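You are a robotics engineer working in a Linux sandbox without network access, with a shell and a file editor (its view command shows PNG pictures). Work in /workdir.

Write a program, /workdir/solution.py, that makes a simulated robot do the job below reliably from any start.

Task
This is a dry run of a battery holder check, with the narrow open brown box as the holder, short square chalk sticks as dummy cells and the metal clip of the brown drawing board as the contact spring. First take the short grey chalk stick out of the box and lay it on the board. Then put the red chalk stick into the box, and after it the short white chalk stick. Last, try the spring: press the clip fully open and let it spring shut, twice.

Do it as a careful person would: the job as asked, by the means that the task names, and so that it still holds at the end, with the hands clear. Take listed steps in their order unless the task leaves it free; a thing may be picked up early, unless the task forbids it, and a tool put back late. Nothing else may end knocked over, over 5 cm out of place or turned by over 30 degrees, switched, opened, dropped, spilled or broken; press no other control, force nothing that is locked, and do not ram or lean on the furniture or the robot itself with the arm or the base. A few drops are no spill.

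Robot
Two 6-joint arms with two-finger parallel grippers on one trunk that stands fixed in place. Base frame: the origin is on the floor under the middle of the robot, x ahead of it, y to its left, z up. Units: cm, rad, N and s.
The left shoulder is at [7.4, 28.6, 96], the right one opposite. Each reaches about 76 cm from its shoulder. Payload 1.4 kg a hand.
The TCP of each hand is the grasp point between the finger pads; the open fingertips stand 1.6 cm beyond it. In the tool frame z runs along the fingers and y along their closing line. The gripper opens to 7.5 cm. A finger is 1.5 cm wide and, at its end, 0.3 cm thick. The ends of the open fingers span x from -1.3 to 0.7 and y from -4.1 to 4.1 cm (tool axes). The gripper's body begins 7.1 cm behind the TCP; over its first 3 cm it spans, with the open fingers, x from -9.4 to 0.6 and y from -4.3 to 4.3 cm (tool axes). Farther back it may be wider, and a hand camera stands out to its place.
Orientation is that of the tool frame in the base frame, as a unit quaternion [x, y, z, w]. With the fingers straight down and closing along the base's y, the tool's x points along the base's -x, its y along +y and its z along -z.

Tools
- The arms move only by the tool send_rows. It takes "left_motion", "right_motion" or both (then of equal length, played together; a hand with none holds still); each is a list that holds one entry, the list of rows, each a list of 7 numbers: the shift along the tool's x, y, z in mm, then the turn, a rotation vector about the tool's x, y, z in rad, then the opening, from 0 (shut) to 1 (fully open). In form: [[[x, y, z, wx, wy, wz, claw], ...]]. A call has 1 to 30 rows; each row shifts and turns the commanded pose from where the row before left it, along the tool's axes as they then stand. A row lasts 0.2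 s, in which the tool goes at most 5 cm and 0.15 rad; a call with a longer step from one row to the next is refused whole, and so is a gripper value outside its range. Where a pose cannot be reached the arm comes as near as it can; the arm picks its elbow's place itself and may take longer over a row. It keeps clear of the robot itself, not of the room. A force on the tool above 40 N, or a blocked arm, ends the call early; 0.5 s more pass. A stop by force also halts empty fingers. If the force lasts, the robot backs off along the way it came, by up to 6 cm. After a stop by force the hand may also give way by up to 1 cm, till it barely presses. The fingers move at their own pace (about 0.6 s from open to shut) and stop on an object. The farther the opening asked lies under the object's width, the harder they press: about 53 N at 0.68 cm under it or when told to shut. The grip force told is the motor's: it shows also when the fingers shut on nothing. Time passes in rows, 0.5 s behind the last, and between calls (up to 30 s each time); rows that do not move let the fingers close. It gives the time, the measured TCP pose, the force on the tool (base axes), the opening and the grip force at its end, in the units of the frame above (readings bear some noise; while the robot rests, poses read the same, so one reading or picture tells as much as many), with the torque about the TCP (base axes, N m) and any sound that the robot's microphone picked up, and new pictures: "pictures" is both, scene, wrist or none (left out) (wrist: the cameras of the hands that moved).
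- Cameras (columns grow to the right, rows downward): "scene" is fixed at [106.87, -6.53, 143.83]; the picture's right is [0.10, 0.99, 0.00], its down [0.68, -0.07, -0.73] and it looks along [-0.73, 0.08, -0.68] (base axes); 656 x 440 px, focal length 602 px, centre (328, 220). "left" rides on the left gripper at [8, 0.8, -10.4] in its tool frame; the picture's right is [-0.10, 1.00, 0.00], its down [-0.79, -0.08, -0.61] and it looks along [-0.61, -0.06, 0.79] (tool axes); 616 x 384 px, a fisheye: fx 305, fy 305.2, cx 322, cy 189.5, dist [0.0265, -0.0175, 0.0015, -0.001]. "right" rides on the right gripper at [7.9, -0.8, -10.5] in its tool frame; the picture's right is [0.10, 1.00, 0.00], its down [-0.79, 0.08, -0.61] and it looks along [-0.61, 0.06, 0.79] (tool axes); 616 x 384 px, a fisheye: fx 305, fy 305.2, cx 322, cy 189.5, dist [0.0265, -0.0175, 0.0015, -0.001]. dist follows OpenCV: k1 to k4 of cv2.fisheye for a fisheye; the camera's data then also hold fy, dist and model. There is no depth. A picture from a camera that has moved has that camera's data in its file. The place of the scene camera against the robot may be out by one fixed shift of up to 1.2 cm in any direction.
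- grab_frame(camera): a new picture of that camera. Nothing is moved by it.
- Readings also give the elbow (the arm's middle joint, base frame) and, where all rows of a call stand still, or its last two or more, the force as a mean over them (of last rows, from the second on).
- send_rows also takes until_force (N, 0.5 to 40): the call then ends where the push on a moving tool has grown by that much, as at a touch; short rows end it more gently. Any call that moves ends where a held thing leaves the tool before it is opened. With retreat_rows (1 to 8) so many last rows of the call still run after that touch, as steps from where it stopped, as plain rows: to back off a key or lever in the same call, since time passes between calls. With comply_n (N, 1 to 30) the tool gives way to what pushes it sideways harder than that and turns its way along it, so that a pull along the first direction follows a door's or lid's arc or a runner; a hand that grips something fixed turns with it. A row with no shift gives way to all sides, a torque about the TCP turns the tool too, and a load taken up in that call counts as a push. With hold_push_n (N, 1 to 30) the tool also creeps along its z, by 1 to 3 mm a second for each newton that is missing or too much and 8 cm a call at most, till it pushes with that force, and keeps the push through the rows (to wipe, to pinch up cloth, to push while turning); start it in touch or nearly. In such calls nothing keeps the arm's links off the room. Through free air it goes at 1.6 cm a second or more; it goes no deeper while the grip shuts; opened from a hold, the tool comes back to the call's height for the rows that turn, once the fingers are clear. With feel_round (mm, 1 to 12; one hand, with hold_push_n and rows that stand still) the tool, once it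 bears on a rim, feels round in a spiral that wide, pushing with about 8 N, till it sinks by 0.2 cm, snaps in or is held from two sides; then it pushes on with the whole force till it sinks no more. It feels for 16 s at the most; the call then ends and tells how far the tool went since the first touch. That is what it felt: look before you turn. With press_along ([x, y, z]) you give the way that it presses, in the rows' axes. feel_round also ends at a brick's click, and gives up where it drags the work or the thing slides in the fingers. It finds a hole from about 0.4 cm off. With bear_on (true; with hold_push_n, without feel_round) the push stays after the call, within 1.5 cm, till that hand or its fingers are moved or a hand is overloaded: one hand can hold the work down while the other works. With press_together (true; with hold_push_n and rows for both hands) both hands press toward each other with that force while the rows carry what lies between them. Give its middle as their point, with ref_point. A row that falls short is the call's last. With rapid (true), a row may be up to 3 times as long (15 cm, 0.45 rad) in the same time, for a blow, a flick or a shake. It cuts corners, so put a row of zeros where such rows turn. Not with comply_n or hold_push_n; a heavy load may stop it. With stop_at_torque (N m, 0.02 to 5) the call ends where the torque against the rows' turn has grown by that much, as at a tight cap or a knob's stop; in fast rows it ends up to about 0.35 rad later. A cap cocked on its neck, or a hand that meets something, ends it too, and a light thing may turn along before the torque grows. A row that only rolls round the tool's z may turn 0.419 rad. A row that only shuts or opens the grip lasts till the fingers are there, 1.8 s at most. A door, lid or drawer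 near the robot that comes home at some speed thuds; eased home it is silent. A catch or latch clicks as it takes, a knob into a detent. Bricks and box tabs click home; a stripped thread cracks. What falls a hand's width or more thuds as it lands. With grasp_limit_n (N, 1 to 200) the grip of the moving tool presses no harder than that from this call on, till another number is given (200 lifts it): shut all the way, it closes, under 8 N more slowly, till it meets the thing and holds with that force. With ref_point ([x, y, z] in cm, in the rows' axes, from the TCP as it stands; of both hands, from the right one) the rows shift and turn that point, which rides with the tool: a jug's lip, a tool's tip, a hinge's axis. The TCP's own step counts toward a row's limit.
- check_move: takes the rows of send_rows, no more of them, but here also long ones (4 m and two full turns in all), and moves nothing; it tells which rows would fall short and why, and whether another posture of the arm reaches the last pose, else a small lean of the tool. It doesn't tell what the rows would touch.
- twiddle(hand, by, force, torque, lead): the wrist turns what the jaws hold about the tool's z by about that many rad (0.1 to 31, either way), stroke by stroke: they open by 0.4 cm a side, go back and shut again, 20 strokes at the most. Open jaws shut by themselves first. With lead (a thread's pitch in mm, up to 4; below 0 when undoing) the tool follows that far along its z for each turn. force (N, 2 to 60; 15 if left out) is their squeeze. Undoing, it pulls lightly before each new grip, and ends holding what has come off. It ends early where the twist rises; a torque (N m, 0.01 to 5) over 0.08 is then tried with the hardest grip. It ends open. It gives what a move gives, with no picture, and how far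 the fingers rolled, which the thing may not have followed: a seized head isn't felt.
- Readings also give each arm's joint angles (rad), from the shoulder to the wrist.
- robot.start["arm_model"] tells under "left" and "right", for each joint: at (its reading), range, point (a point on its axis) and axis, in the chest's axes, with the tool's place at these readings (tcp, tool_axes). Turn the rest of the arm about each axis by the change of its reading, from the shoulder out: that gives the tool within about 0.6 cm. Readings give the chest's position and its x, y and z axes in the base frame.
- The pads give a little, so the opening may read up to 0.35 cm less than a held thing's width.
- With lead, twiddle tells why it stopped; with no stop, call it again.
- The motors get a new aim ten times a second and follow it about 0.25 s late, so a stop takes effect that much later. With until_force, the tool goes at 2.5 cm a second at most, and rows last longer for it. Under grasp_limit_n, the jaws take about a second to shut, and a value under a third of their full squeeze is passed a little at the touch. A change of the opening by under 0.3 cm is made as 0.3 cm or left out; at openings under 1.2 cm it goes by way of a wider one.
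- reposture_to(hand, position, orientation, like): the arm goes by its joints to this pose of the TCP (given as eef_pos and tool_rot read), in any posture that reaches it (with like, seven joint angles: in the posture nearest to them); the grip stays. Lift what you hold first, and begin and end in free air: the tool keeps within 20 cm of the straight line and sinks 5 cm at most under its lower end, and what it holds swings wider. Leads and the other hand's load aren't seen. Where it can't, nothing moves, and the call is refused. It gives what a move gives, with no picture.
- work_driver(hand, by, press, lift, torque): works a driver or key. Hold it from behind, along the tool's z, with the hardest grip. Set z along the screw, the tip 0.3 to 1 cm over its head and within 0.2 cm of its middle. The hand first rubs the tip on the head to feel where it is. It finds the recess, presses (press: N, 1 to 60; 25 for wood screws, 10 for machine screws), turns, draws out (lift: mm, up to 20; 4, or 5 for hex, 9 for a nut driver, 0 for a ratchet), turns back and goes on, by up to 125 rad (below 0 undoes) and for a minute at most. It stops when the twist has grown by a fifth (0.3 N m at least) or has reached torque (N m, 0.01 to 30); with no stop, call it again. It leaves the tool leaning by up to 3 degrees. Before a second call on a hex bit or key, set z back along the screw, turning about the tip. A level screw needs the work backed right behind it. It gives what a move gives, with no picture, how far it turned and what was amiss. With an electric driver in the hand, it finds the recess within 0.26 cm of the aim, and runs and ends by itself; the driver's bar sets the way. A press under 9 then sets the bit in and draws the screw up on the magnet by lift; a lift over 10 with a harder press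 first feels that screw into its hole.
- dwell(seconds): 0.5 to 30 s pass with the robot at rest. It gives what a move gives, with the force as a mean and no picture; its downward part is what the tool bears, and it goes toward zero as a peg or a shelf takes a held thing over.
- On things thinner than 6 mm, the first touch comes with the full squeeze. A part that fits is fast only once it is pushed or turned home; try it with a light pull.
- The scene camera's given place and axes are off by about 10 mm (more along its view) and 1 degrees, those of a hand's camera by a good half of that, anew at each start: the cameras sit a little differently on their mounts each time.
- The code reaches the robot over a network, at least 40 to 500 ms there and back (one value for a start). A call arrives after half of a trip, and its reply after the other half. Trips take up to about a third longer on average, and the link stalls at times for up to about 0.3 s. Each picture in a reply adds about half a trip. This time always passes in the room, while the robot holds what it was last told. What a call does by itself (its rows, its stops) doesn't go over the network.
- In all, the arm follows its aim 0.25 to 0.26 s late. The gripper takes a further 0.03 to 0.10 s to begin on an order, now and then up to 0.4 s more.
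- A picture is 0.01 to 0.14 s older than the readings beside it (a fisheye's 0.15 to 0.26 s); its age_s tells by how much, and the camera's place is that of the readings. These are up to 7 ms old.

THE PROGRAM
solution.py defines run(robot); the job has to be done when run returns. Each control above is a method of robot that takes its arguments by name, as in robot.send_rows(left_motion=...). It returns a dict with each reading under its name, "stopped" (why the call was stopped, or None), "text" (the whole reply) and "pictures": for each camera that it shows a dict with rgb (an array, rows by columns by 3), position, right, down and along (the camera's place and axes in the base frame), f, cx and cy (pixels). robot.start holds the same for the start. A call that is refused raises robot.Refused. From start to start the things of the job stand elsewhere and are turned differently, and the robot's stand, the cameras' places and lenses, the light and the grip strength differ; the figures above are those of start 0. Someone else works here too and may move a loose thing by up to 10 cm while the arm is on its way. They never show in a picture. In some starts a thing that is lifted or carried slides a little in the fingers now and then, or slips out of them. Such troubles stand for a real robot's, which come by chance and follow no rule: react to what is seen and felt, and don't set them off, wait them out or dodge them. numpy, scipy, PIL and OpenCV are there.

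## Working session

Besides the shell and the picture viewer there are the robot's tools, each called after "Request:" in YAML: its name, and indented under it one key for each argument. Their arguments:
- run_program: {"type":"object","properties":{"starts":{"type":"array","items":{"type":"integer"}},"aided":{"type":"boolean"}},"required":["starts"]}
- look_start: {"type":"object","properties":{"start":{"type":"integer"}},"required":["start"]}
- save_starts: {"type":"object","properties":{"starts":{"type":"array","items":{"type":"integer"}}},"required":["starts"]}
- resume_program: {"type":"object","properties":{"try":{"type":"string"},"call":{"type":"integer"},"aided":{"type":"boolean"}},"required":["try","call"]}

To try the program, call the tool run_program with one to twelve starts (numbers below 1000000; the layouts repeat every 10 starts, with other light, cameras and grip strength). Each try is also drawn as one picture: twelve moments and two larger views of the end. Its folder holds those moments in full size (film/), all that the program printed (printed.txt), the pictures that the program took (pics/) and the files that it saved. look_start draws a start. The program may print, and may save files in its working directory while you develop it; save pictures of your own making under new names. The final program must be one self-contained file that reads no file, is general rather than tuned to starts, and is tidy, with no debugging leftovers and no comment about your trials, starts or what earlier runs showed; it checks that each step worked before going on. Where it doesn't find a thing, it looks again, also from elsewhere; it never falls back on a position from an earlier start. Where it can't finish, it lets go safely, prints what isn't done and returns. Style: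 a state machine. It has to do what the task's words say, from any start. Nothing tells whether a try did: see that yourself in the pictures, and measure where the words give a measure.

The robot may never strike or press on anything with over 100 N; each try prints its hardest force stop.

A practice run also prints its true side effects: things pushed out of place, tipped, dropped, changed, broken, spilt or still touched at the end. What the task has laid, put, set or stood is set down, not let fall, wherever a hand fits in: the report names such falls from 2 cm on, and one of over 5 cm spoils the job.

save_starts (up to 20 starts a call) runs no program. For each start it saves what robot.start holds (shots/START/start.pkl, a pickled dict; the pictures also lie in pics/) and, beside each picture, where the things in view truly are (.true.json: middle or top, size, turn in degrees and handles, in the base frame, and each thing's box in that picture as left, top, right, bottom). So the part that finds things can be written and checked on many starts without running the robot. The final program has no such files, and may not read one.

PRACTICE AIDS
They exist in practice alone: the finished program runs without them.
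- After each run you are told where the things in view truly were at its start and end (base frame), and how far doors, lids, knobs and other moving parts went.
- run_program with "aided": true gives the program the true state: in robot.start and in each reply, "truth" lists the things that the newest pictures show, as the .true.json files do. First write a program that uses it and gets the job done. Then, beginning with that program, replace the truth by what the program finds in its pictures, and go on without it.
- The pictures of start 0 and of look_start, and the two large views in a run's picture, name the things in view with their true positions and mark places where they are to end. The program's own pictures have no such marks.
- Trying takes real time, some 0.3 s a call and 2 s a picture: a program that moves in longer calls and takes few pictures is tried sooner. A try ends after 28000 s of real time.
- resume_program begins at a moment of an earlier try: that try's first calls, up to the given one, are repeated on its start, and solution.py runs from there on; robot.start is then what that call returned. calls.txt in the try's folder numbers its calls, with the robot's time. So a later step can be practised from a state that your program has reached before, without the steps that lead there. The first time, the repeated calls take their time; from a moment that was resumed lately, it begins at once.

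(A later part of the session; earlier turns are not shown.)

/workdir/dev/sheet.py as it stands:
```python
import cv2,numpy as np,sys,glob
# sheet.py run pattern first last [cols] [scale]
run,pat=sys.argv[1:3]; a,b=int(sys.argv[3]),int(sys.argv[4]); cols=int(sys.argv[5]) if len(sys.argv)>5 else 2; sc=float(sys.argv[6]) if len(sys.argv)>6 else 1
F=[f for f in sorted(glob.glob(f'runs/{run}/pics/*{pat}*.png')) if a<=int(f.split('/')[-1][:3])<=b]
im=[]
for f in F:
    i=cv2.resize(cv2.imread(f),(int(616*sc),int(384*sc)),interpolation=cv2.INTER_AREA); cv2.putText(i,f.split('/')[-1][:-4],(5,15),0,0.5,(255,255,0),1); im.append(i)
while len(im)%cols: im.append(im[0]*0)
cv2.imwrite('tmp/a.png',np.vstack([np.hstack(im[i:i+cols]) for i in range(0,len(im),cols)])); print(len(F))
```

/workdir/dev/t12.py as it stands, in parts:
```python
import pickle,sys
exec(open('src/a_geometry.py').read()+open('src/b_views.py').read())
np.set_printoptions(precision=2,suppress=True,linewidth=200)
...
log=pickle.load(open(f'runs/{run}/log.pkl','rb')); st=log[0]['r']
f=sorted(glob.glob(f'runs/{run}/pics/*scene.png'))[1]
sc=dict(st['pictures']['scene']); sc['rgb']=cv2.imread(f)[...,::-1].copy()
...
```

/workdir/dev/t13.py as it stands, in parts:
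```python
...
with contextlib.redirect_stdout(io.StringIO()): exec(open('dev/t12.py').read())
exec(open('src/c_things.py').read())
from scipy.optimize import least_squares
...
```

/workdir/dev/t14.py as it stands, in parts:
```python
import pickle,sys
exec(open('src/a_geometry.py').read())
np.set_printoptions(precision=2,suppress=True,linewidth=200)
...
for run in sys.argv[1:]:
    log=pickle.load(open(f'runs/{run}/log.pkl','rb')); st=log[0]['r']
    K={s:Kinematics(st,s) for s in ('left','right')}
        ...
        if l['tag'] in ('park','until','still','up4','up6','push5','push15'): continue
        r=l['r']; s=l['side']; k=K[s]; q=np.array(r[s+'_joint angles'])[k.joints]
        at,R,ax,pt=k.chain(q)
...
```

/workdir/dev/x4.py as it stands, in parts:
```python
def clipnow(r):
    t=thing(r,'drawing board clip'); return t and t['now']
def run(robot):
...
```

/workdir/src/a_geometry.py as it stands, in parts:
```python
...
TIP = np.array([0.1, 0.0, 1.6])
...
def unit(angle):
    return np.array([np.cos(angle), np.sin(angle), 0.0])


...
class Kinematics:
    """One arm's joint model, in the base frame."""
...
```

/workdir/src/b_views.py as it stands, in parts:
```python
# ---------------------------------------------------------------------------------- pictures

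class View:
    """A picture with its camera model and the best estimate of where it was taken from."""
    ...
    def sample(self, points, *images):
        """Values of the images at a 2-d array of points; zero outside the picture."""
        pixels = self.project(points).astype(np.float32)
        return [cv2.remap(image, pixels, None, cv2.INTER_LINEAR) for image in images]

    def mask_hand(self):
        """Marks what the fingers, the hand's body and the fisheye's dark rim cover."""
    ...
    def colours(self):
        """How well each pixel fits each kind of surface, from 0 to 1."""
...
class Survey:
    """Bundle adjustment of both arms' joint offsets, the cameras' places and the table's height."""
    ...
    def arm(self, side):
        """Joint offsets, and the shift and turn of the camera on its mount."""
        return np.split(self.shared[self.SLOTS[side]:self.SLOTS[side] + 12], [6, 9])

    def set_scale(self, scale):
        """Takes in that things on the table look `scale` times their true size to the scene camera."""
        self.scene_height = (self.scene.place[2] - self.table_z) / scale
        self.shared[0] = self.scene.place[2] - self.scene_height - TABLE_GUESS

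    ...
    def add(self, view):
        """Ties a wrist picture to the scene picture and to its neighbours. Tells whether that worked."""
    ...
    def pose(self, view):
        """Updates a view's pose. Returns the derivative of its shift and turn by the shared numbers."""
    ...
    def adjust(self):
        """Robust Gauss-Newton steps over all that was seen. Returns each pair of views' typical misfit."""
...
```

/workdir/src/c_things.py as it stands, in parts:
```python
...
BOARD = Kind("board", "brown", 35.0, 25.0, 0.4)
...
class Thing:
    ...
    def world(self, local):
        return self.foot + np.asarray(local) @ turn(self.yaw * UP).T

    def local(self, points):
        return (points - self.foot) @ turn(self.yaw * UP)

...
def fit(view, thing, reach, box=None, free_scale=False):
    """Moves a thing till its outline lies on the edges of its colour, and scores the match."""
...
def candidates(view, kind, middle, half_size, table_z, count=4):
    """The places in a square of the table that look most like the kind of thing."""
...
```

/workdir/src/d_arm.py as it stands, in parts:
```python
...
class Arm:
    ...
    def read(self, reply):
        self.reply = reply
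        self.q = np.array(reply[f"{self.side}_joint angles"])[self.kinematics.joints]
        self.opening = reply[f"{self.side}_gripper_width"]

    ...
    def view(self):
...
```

```bash
cd /workdir; for r in runs/006_start*; do tail -n +5 $r/out.txt | cut -c1-220; done
```

```text
cal      t14.1 tip [49.18 -3.75 91.84] aim-tip [ 0.12 -0.22 -0.31] err [-0.04  0.   -0.16] lag [ 0.15  0.3   0.27 -0.84  0.25  0.47] F [-5.3, 5.5, -1.4] w 7.49 0.1 
True dict_keys(['left']) 75.77067210365
cal      t17.1 tip [55.16 -3.83 87.78] aim-tip [-0.03  0.24 -0.77] err [-0.07 -0.07 -0.22] lag [-0.33  0.73  0.09  0.04 -0.44  0.18] F [-0.8, -1.0, 1.0] w 7.49 0.1 
True dict_keys(['left']) 75.88736385542711
cal      t22.0 tip [53.22 -3.64 84.64] aim-tip [-0.38  0.09 -0.67] err [-0.01  0.11 -0.36] lag [ 0.24  0.46  0.34  0.34  0.13 -0.59] F [-1.1, 1.5, 0.0] w 7.49 0.1 
True dict_keys(['left']) 76.0931357937497
board Thing(kind=Kind(name='board', colour='brown', length=35.0, width=25.0, height=0.4), foot=array([50.35, 15.05, 76.09]), yaw=np.float64(-1.4998934202872654), score=np.float64(0.6432209202918141), seen=np.float64(0.21
hover    t24.5 tip [51.6  -2.02 82.23] aim-tip [-0.21 -0.13 -0.44] err [ 0.03  0.08 -0.11] lag [ 0.23  0.41  0.15 -0.19 -0.03  0.2 ] F [-2.6, 2.8, 0.0] w 0.0 41.1 
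board Thing(kind=Kind(name='board', colour='brown', length=35.0, width=25.0, height=0.4), foot=array([50.53, 15.21, 76.33]), yaw=np.float64(-1.5007046835306974), score=np.float64(0.6740734284478913), seen=np.float64(0.26
near     t26.9 tip [51.75 -1.86 80.3 ] aim-tip [-0.19  0.19 -0.91] err [ 0.02  0.09 -0.03] lag [-0.09  0.44  1.1  -0.94 -0.2  -0.26] F [-1.2, -0.2, 1.9] w 0.0 41.2 
press    t28.7 tip [51.74 -2.06 79.54] aim-tip [-0.4   0.15 -1.4 ] err [ 0.   -0.11  0.46] lag [ 0.08  0.64  1.82 -1.69 -0.18 -0.04] F [1.8, -0.9, 3.4] w 0.0 41.3 
   d 0.5 local [17.31 -0.01  3.21] now -0.0
press    t30.2 tip [51.68 -2.07 79.47] aim-tip [-0.31  0.06 -1.83] err [-0.07  0.05  0.89] lag [-0.01  1.35  1.39 -2.02 -0.45  0.42] F [1.5, -3.0, 6.1] w 0.0 40.7 
   d 1.0 local [17.31 -0.07  3.14] now -0.0
press    t32.0 tip [51.82 -1.92 79.48] aim-tip [-0.32  0.08 -2.35] err [0.07 0.23 1.39] lag [-0.09  1.78  1.71 -2.66 -0.71  0.1 ] F [0.0, 0.0, 6.2] w 0.0 40.9 
   d 1.5 local [17.18  0.09  3.14] now -0.0
press    t33.9 tip [51.73 -2.08 79.42] aim-tip [-0.38 -0.02 -2.78] err [-0.02  0.07  1.84] lag [ 0.01  2.16  1.98 -3.25 -0.83 -0.39] F [-0.2, -0.2, 8.1] w 0.0 40.6 
   d 2 local [17.33 -0.02  3.09] now -0.0
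press    t35.9 tip [51.9  -2.02 79.24] aim-tip [-0.36  0.17 -3.1 ] err [0.14 0.16 2.16] lag [-0.19  2.62  1.74 -3.13 -0.93 -0.37] F [-1.8, 0.7, 9.1] w 0.0 41.1 
   d 2.5 local [17.28  0.15  2.91] now 3.7
press    t38.1 tip [51.9  -2.17 79.28] aim-tip [-0.51  0.03 -3.64] err [0.14 0.1  2.7 ] lag [-0.02  3.33  1.52 -3.33 -1.08 -0.3 ] F [-1.2, 1.9, 9.2] w 0.0 40.5 
   d 3 local [17.43  0.15  2.95] now 5.1
press    t40.5 tip [52.06 -2.23 79.04] aim-tip [-0.53  0.32 -3.9 ] err [0.3  0.02 2.96] lag [-0.25  3.72  1.24 -2.93 -1.09 -0.32] F [-8.0, 5.7, 10.0] w 0.0 40.9 
   d 3.5 local [17.5   0.3   2.71] now 9.4
press    t42.8 tip [52.28 -2.32 78.78] aim-tip [-0.83  0.23 -4.14] err [0.51 0.05 3.2 ] lag [-0.12  3.9   1.29 -2.81 -1.45  0.13] F [-3.7, 1.5, 11.8] w 0.0 41.1 
   d 4 local [17.61  0.52  2.45] now 15.1
press    t45.5 tip [52.35 -2.7  78.2 ] aim-tip [-1.07  0.29 -4.57] err [ 0.58 -0.21  3.62] lag [-0.11  4.31  1.33 -2.79 -1.76  0.07] F [-6.8, 5.8, 12.1] w 0.0 40.9 
   d 5 local [17.99  0.56  1.87] now 30.9
press    t48.3 tip [52.58 -2.64 78.09] aim-tip [-1.07  0.44 -5.44] err [ 0.8  -0.07  4.51] lag [-0.39  5.17  1.53 -3.63 -2.31 -0.25] F [-5.6, 3.5, 14.4] w 0.0 41.4 
   d 6 local [17.95  0.8   1.76] now 32.0
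release  t50.3 tip [51.82 -1.89 83.12] aim-tip [ 0.19 -0.12  1.15] err [ 0.08  0.06 -0.21] lag [-0.09 -1.12 -0.26  0.3  -0.2  -0.03] F [7.8, -7.0, -0.5] w 0.0 40.7 
-0.0 ["left joints allow a turn about the tool's z of: [1.222, -2.967]", 'chest position: [0.02, -0.03, 96.01]', 'chest axes: [[1.0, 0.0, 0.0], [0.0, 1.0, 0.0], [0.0, 0.0, 1.0]]']
cal      t10.8 tip [51.34 31.94 91.93] aim-tip [ 0.26 -0.15 -0.37] err [-0.05  0.06 -0.07] lag [ 0.34  1.15 -1.17  0.26  0.48  0.5 ] F [-3.1, 0.6, -0.3] w 7.5 0.1 
True dict_keys(['left']) 75.87170248983456
cal      t13.7 tip [57.24 31.86 87.79] aim-tip [-0.02 -0.05 -0.65] err [-0.15 -0.01 -0.21] lag [ 0.13  1.03 -0.48  0.24  0.05 -0.7 ] F [0.2, -0.2, 1.8] w 7.5 0.0 
True dict_keys(['left']) 75.33281346656223
cal      t19.5 tip [55.56 31.97 84.91] aim-tip [-0.23 -0.02 -0.38] err [ 0.16  0.09 -0.09] lag [-0.1  -0.16  1.23 -0.5  -0.24  0.26] F [-5.7, -0.7, -0.4] w 7.5 0.0 
True dict_keys(['left']) 76.6095241770895
board Thing(kind=Kind(name='board', colour='brown', length=35.0, width=25.0, height=0.4), foot=array([51.66, 13.65, 76.61]), yaw=np.float64(1.531478114148883), score=np.float64(0.6310377055158217), seen=np.float64(0.2773
hover    t21.9 tip [52.43 30.9  82.78] aim-tip [ 0.03 -0.25  0.54] err [ 0.09  0.06 -0.08] lag [ 0.25 -1.42  1.31 -0.78 -0.13  0.46] F [6.1, 0.8, 0.0] w 0.0 41.0 
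board Thing(kind=Kind(name='board', colour='brown', length=35.0, width=25.0, height=0.4), foot=array([51.79, 13.31, 76.78]), yaw=np.float64(1.5356952535217427), score=np.float64(0.6714172709576877), seen=np.float64(0.316
near     t24.2 tip [52.31 30.48 80.65] aim-tip [-0.23 -0.09 -0.66] err [-0.09 -0.02 -0.13] lag [ 0.14  0.93 -0.14  0.16  0.14  0.31] F [-0.9, 0.2, 0.7] w 0.0 41.1 
press    t25.6 tip [52.31 30.48 79.65] aim-tip [-0.24 -0.04 -0.89] err [-0.08 -0.02  0.12] lag [ 0.06  0.8   0.63 -0.76  0.1   0.19] F [0.3, 0.1, 2.9] w 0.0 41.5 
   d 0.5 local [17.18  0.08  2.87] now -0.0
press    t27.0 tip [52.32 30.72 79.56] aim-tip [-0.32  0.27 -1.32] err [-0.08 -0.11  0.53] lag [-0.21  1.18  0.89 -1.29  0.43 -0.13] F [3.8, 0.4, 5.9] w 0.0 41.4 
   d 1.0 local [17.42  0.08  2.78] now -0.0
press    t28.4 tip [52.33 30.7  79.59] aim-tip [-0.29  0.33 -1.85] err [-0.07 -0.18  1.05] lag [-0.15  1.62  1.27 -2.11  0.77  0.42] F [1.4, 0.4, 6.8] w 0.0 41.5 
   d 1.5 local [17.41  0.07  2.8 ] now -0.0
press    t30.0 tip [52.33 30.69 79.54] aim-tip [-0.29  0.18 -2.3 ] err [-0.08 -0.18  1.51] lag [ 0.06  2.03  1.57 -2.83  0.83  0.38] F [5.0, 0.0, 8.4] w 0.0 41.1 
   d 2 local [17.39  0.07  2.76] now -0.0
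press    t31.8 tip [52.38 30.61 79.35] aim-tip [-0.35  0.21 -2.61] err [-0.03 -0.28  1.82] lag [ 0.17  2.59  1.2  -2.66  1.23  0.35] F [2.9, 1.1, 11.6] w 0.0 41.5 
   d 2.5 local [17.31  0.02  2.57] now 4.3
press    t33.6 tip [52.34 30.69 79.4 ] aim-tip [-0.34  0.38 -3.16] err [-0.07 -0.3   2.37] lag [ 0.21  3.48  0.74 -2.81  1.86  0.18] F [2.2, -1.3, 11.8] w 0.0 41.3 
   d 3 local [17.39  0.06  2.62] now 2.7
press    t35.6 tip [52.3  30.5  79.43] aim-tip [-0.29  0.34 -3.68] err [-0.1  -0.46  2.89] lag [ 0.38  3.94  1.08 -3.72  2.15  0.55] F [-6.6, -0.1, 11.4] w 0.0 41.1 
   d 3.5 local [17.2   0.09  2.64] now 0.1
press    t37.8 tip [52.32 30.55 79.31] aim-tip [-0.31  0.27 -4.06] err [-0.09 -0.39  3.27] lag [ 0.39  3.84  2.2  -5.14  1.98  0.45] F [-5.4, 1.8, 13.2] w 0.0 41.2 
   d 4 local [17.25  0.07  2.52] now 3.2
press    t40.4 tip [52.39 31.16 78.17] aim-tip [-0.4  -0.28 -3.93] err [-0.02  0.16  3.14] lag [ 0.61  4.07  1.71 -4.53  0.83  0.55] F [-7.0, 1.3, 14.0] w 0.0 41.5 
   d 5 local [17.86  0.02  1.39] now 32.0
release  t42.0 tip [52.38 30.3  84.05] aim-tip [0.28 0.15 0.51] err [-0.01 -0.2   0.26] lag [ 0.02 -0.2  -0.9   0.5   0.43  0.19] F [0.7, 0.9, -1.5] w 0.0 40.8 
-0.0 ["left joints allow a turn about the tool's z of: [3.491, -0.524]", 'chest position: [0.0, 0.01, 95.99]', 'chest axes: [[1.0, 0.0, 0.0], [0.0, 1.0, 0.0], [0.0, 0.0, 1.0]]']
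```

```bash
cd /workdir; python dev/sheet.py 006_start0 left 11 99 3 0.8; python - <<'E'
import pickle,numpy as np
for i in range(20):
    s=pickle.load(open(f'shots/{i}/start.pkl','rb')); print(i,s['left_eef_pos'],s['right_eef_pos'],s['left_tool_rot'],s['chest position'])
E
```

```text
13
0 [26.85, 5.26, 95.0] [29.69, -15.14, 100.4] [0.002, 1.0, 0.0, 0.003] [0.02, -0.03, 96.01]
1 [32.64, 6.78, 95.1] [24.59, -48.17, 101.17] [0.002, 1.0, -0.006, 0.002] [-0.0, 0.01, 96.0]
2 [36.37, 15.31, 95.04] [34.1, -50.64, 95.08] [0.0, 1.0, -0.007, 0.002] [-0.01, -0.0, 96.03]
3 [25.88, 9.12, 101.19] [33.28, -52.13, 95.09] [0.001, 1.0, 0.001, 0.003] [0.0, 0.01, 95.99]
4 [35.67, 23.6, 97.1] [27.99, -44.41, 99.55] [0.0, 1.0, 0.002, 0.003] [-0.0, -0.01, 96.0]
5 [31.39, 11.25, 95.04] [24.85, -47.88, 98.89] [0.001, 1.0, -0.003, 0.0] [-0.02, -0.02, 96.0]
6 [35.02, 17.92, 95.03] [26.81, -45.33, 100.12] [0.001, 1.0, -0.004, 0.0] [-0.0, -0.0, 96.01]
7 [32.61, 6.85, 95.14] [34.99, -17.84, 94.98] [0.002, 1.0, -0.007, 0.001] [0.0, 0.01, 95.98]
8 [30.78, 13.08, 101.2] [35.04, -17.81, 94.99] [0.002, 1.0, 0.001, 0.004] [-0.0, -0.0, 95.98]
9 [33.65, 20.34, 94.91] [27.22, -45.36, 98.88] [0.003, 1.0, -0.002, -0.002] [-0.01, 0.01, 96.01]
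10 [25.5, 9.4, 101.31] [27.76, -18.46, 100.81] [0.003, 1.0, -0.003, -0.002] [-0.01, 0.0, 95.99]
11 [30.91, 12.34, 95.01] [34.07, -19.54, 94.99] [0.002, 1.0, -0.005, 0.001] [-0.01, -0.0, 95.99]
12 [34.18, 20.15, 95.06] [30.31, -14.01, 98.14] [0.0, 1.0, 0.0, 0.007] [-0.01, -0.02, 96.0]
13 [25.7, 8.8, 100.59] [33.1, -51.74, 95.02] [0.002, 1.0, -0.005, -0.001] [-0.0, 0.02, 96.0]
14 [36.84, 24.16, 95.03] [34.88, -49.59, 95.12] [0.0, 1.0, -0.004, 0.001] [0.0, 0.02, 96.02]
15 [31.56, 10.54, 99.06] [24.87, -47.91, 101.75] [0.003, 1.0, -0.004, 0.0] [0.01, -0.01, 96.01]
16 [31.31, 11.29, 95.05] [33.59, -51.27, 95.13] [0.002, 1.0, -0.003, 0.001] [-0.01, -0.02, 96.0]
17 [26.41, 7.06, 99.49] [36.91, -24.75, 94.97] [0.001, 1.0, -0.003, 0.002] [0.0, 0.0, 96.01]
18 [25.27, 10.13, 101.02] [33.99, -19.95, 97.65] [0.002, 1.0, -0.004, -0.001] [-0.01, -0.01, 95.98]
19 [33.94, 20.22, 94.99] [27.27, -45.42, 99.29] [0.001, 1.0, 0.003, 0.002] [0.0, -0.01, 96.0]
```

View /workdir/tmp/a.png

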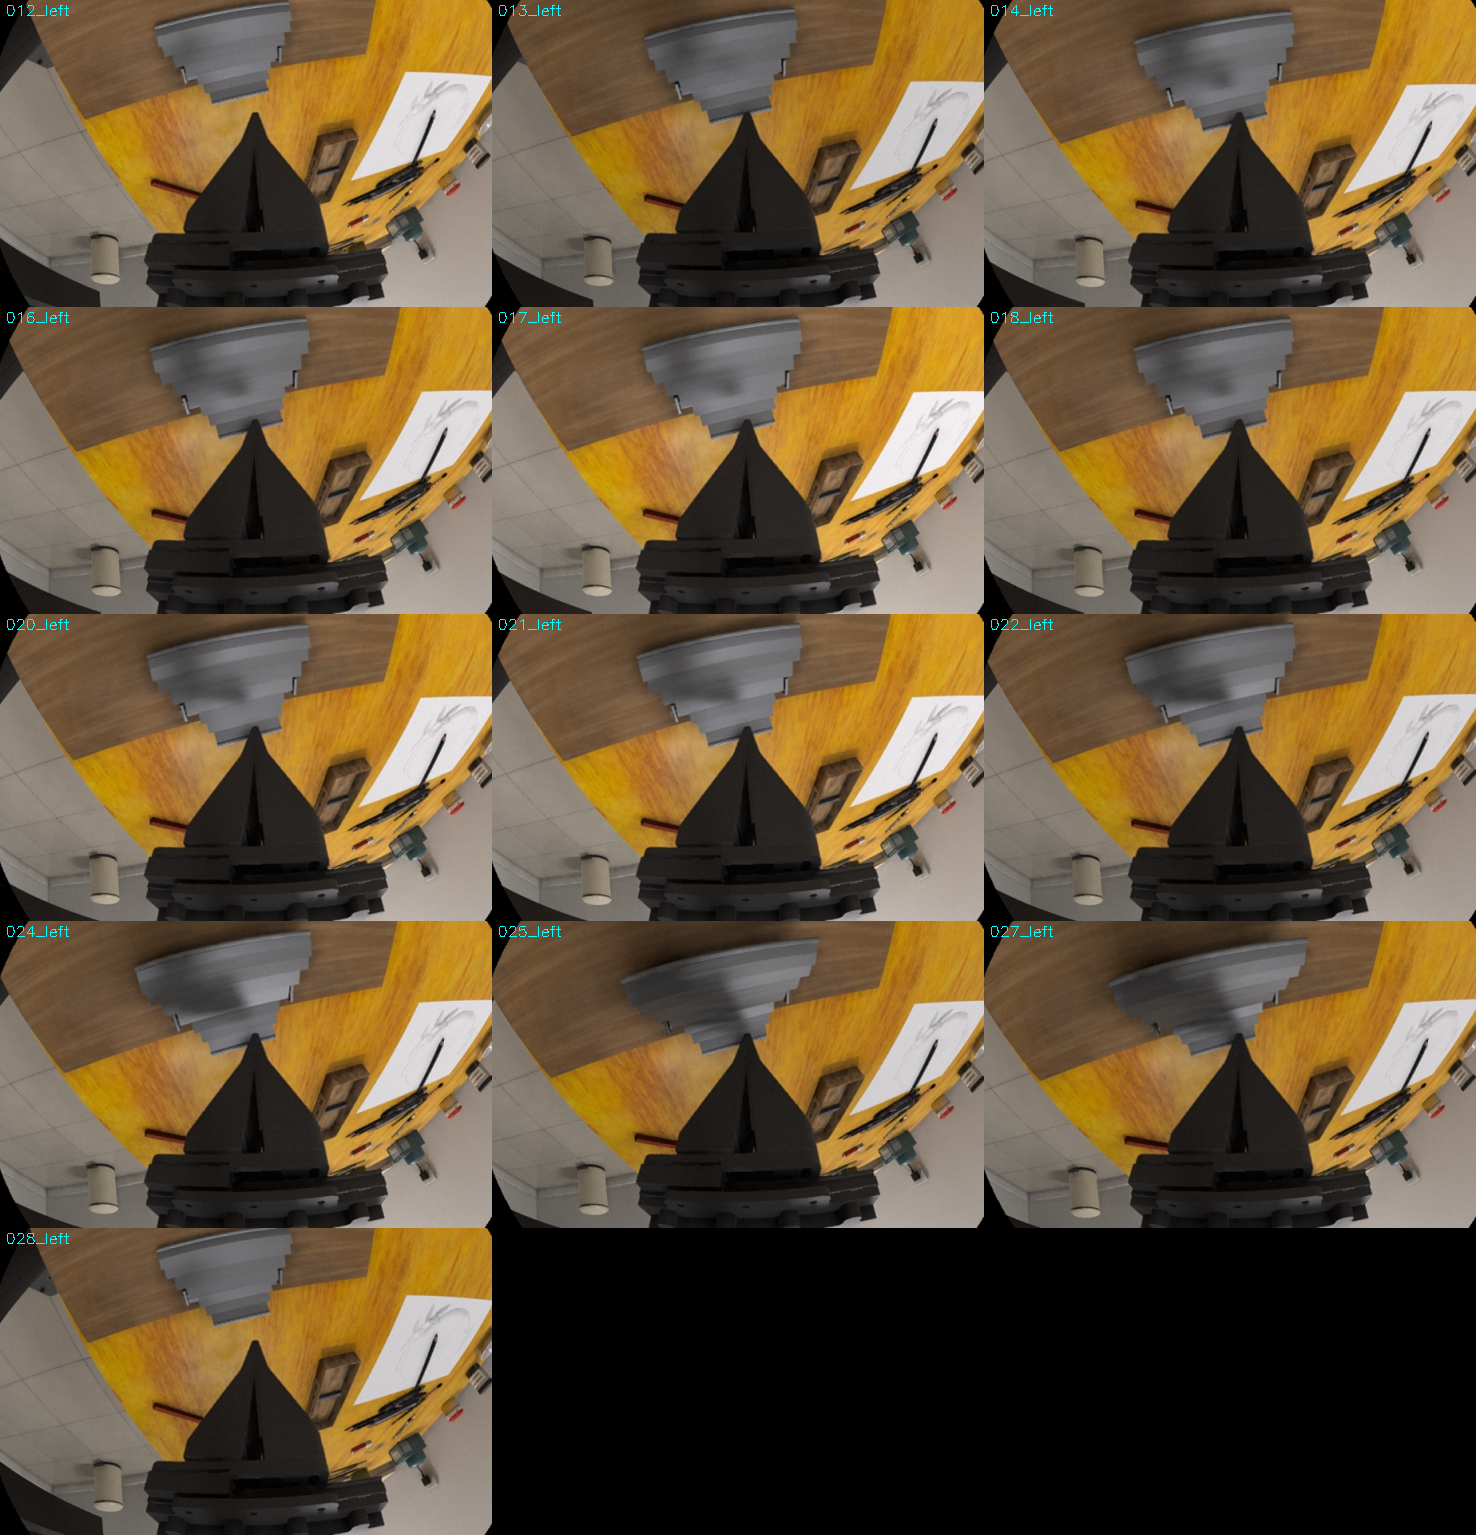

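```bash
cd /workdir; cat > dev/t15.py <<'E'
import pickle,sys,glob
exec(open('src/a_geometry.py').read()+open('src/b_views.py').read()+open('src/c_things.py').read())
np.set_printoptions(precision=2,suppress=True,linewidth=200)
def thing(r,name,key='centre'):
    for t in r['truth']:
        if t['name']==name and key in t: return t
def jaw_height(view, board):
    along, across = np.arange(10.0, 16.0, 0.1), np.arange(-9.0, 9.0, 0.04)
    grid = board.world(np.stack(np.meshgrid(along, across, [1.5], indexing="ij"), -1)[:, :, 0])
    metal, = view.sample(grid, view.colours["metal"])
    _, labels, stats, _ = cv2.connectedComponentsWithStats(np.uint8(metal > 0.5))
    blob=labels==1+stats[1:,cv2.CC_STAT_AREA].argmax()
    width=np.sort(blob.sum(1))[-3:].mean()*0.04
    above=view.place[2]-board.foot[2]
    return above-(above-1.5)*9.0/width, stats[1+stats[1:,cv2.CC_STAT_AREA].argmax(),cv2.CC_STAT_WIDTH]*0.04,width
for run in sys.argv[1:]:
    log=pickle.load(open(f'runs/{run}/log.pkl','rb')); st=log[0]['r']
    f=sorted(glob.glob(f'runs/{run}/pics/*scene.png'))[1]
    sc=dict(st['pictures']['scene']); sc['rgb']=cv2.imread(f)[...,::-1].copy()
    K={s:Kinematics(st,s) for s in ('left','right')}; S=Survey(K,View(sc))
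    B=max([fit(S.scene,t,1.5,None,True) for t in candidates(S.scene,BOARD,[50,0],40,76)],key=lambda t:t.score)
    h=np.array(thing(st,'drawing board clip')['handles'][0])
    if (h-B.foot)@unit(B.yaw)<0: B=replace(B,yaw=B.yaw+np.pi)
    print(B.scale); S.set_scale(B.scale)
    for l in log[1:]:
        r=l['r']; s='left'
        if s not in r['pictures']: continue
        v=View(r['pictures'][s],s,np.array(r[s+'_joint angles'])[K[s].joints],r[s+'_gripper_width'])
        if l['tag']=='press': S.pose(v); v.mask_hand()
        else:
            S.add(v)
            for _ in range(2):
                sb=fit(S.scene,replace(B,foot=np.r_[B.foot[:2],S.table_z],scale=1),3,None,True); S.set_scale(sb.scale); S.adjust()
            B=fit(v,replace(sb if l['tag']=='cal' else B,foot=np.r_[(sb if l['tag']=='cal' else B).foot[:2],S.table_z],scale=1),1.0)
            print('   scale %.4f table %.2f'%(sb.scale,S.table_z),B.foot,round(B.score,2),round(B.seen,2),np.degrees(S.arm(s)[0]),S.arm(s)[1])
        c=thing(r,'drawing board clip')
        print(l['tag'],c and c['now'],B.local(v.tcp+v.tool@TIP),np.array(jaw_height(v,B)))
E
python dev/t15.py 006_start0 006_start3
```

```text
0.9900086077619982
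   scale 0.9999 table 75.70 [50.14 14.68 75.7 ] 0.93 0.22 [-0.32  0.32  0.08 -0.58 -0.6   1.26] [-0.77 -0.02 -0.19]
cal -0.0 [18.43 -2.2  15.89] [-64.97   2.84   2.2 ]
   scale 0.9997 table 75.75 [49.93 14.64 75.75] 0.95 0.25 [-0.04  0.08  0.36 -0.52 -0.56  1.38] [-0.77  0.02 -0.23]
cal -0.0 [19.07  3.38 12.1 ] [-51.4    2.28   2.19]
   scale 0.9974 table 75.93 [50.12 14.91 75.93] 0.6 0.22 [-0.53 -0.08  0.19 -0.23 -0.99  0.97] [-0.72 -0.04 -0.22]
cal -0.0 [18.4   2.1   8.81] [-0.48  8.44  8.03]
   scale 0.9963 table 76.17 [50.2  14.98 76.17] 0.74 0.26 [-0.57 -0.26  0.09  0.   -0.97  0.91] [-0.72 -0.04 -0.24]
hover -0.0 [17.02  0.18  6.32] [1.34 8.92 8.91]
   scale 0.9960 table 76.26 [50.26 15.01 76.26] 0.67 0.28 [-0.59 -0.27 -0.07  0.15 -0.96  0.88] [-0.74 -0.03 -0.24]
near -0.0 [17.06  0.11  4.29] [1.31 8.88 8.87]
press -0.0 [17.22  0.11  3.55] [1.26 8.84 8.83]
press -0.0 [17.22  0.06  3.48] [1.26 8.84 8.83]
press -0.0 [17.08  0.21  3.48] [1.21 8.8  8.79]
press -0.0 [17.24  0.11  3.42] [1.19 8.8  8.77]
press 3.7 [17.19  0.28  3.24] [1.34 8.92 8.88]
press 5.1 [17.34  0.27  3.28] [1.38 8.92 8.91]
press 9.4 [17.41  0.42  3.04] [1.5 9.  9. ]
press 15.1 [17.52  0.64  2.78] [1.74 9.2  9.2 ]
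press 30.9 [17.91  0.69  2.21] [2.43 9.92 9.87]
press 32.0 [17.87  0.92  2.09] [2.45 9.92 9.89]
   scale 0.9950 table 76.21 [50.43 15.06 76.21] 0.68 0.27 [-0.71  0.06 -0.42  0.19 -1.06  0.67] [-0.76 -0.02 -0.23]
release -0.0 [17.18  0.04  6.7 ] [1.29 8.92 8.88]
0.9872564798971692
   scale 0.9996 table 75.23 [52.34 13.5  75.23] 0.91 0.57 [-0.39  0.32  0.43  0.32  0.86  1.57] [ 0.14  0.32 -0.15]
cal -0.0 [18.83  1.94 16.28] [1.69 9.16 9.07]
   scale 0.9997 table 75.10 [52.19 13.73 75.1 ] 0.96 0.41 [-0.56  0.48  0.73 -0.21  0.79  0.9 ] [ 0.25  0.41 -0.24]
cal -0.0 [18.65 -4.16 12.08] [1.35 9.   8.93]
   scale 0.9959 table 76.08 [51.97 13.79 76.08] 0.76 0.28 [-0.79 -0.74  1.17  0.41  1.16  0.28] [ 0.15  0.19 -0.34]
cal -0.0 [18.33 -2.66  9.54] [1.44 9.   8.97]
   scale 0.9960 table 76.65 [52.01 13.5  76.65] 0.78 0.33 [-0.56 -0.88  0.17  1.43  1.05  0.66] [ 0.15  0.15 -0.35]
hover -0.0 [17.45  0.22  6.62] [1.4  8.96 8.95]
   scale 0.9959 table 76.66 [51.97 13.41 76.66] 0.76 0.34 [-0.54 -0.88  0.14  1.44  0.96  0.68] [ 0.15  0.14 -0.36]
near -0.0 [17.07  0.39  4.31] [1.32 8.92 8.89]
press -0.0 [17.07  0.4   3.27] [1.26 8.88 8.85]
press -0.0 [17.31  0.39  3.18] [1.2  8.84 8.81]
press -0.0 [17.29  0.38  3.2 ] [1.16 8.84 8.79]
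press -0.0 [17.27  0.39  3.16] [1.13 8.8  8.77]
press 4.3 [17.2   0.33  2.96] [1.27 8.88 8.85]
press 2.7 [17.28  0.37  3.01] [1.18 8.84 8.8 ]
press 0.1 [17.09  0.4   3.04] [1.   8.72 8.69]
press 3.2 [17.14  0.39  2.92] [1.14 8.8  8.77]
press 32.0 [17.75  0.33  1.79] [2.33 9.64 9.63]
   scale 0.9954 table 76.70 [51.94 13.44 76.7 ] 0.78 0.33 [-0.57 -0.87  0.1   1.46  0.89  0.57] [ 0.16  0.14 -0.37]
release -0.0 [16.76  0.34  7.6 ] [1.39 8.96 8.95]
```

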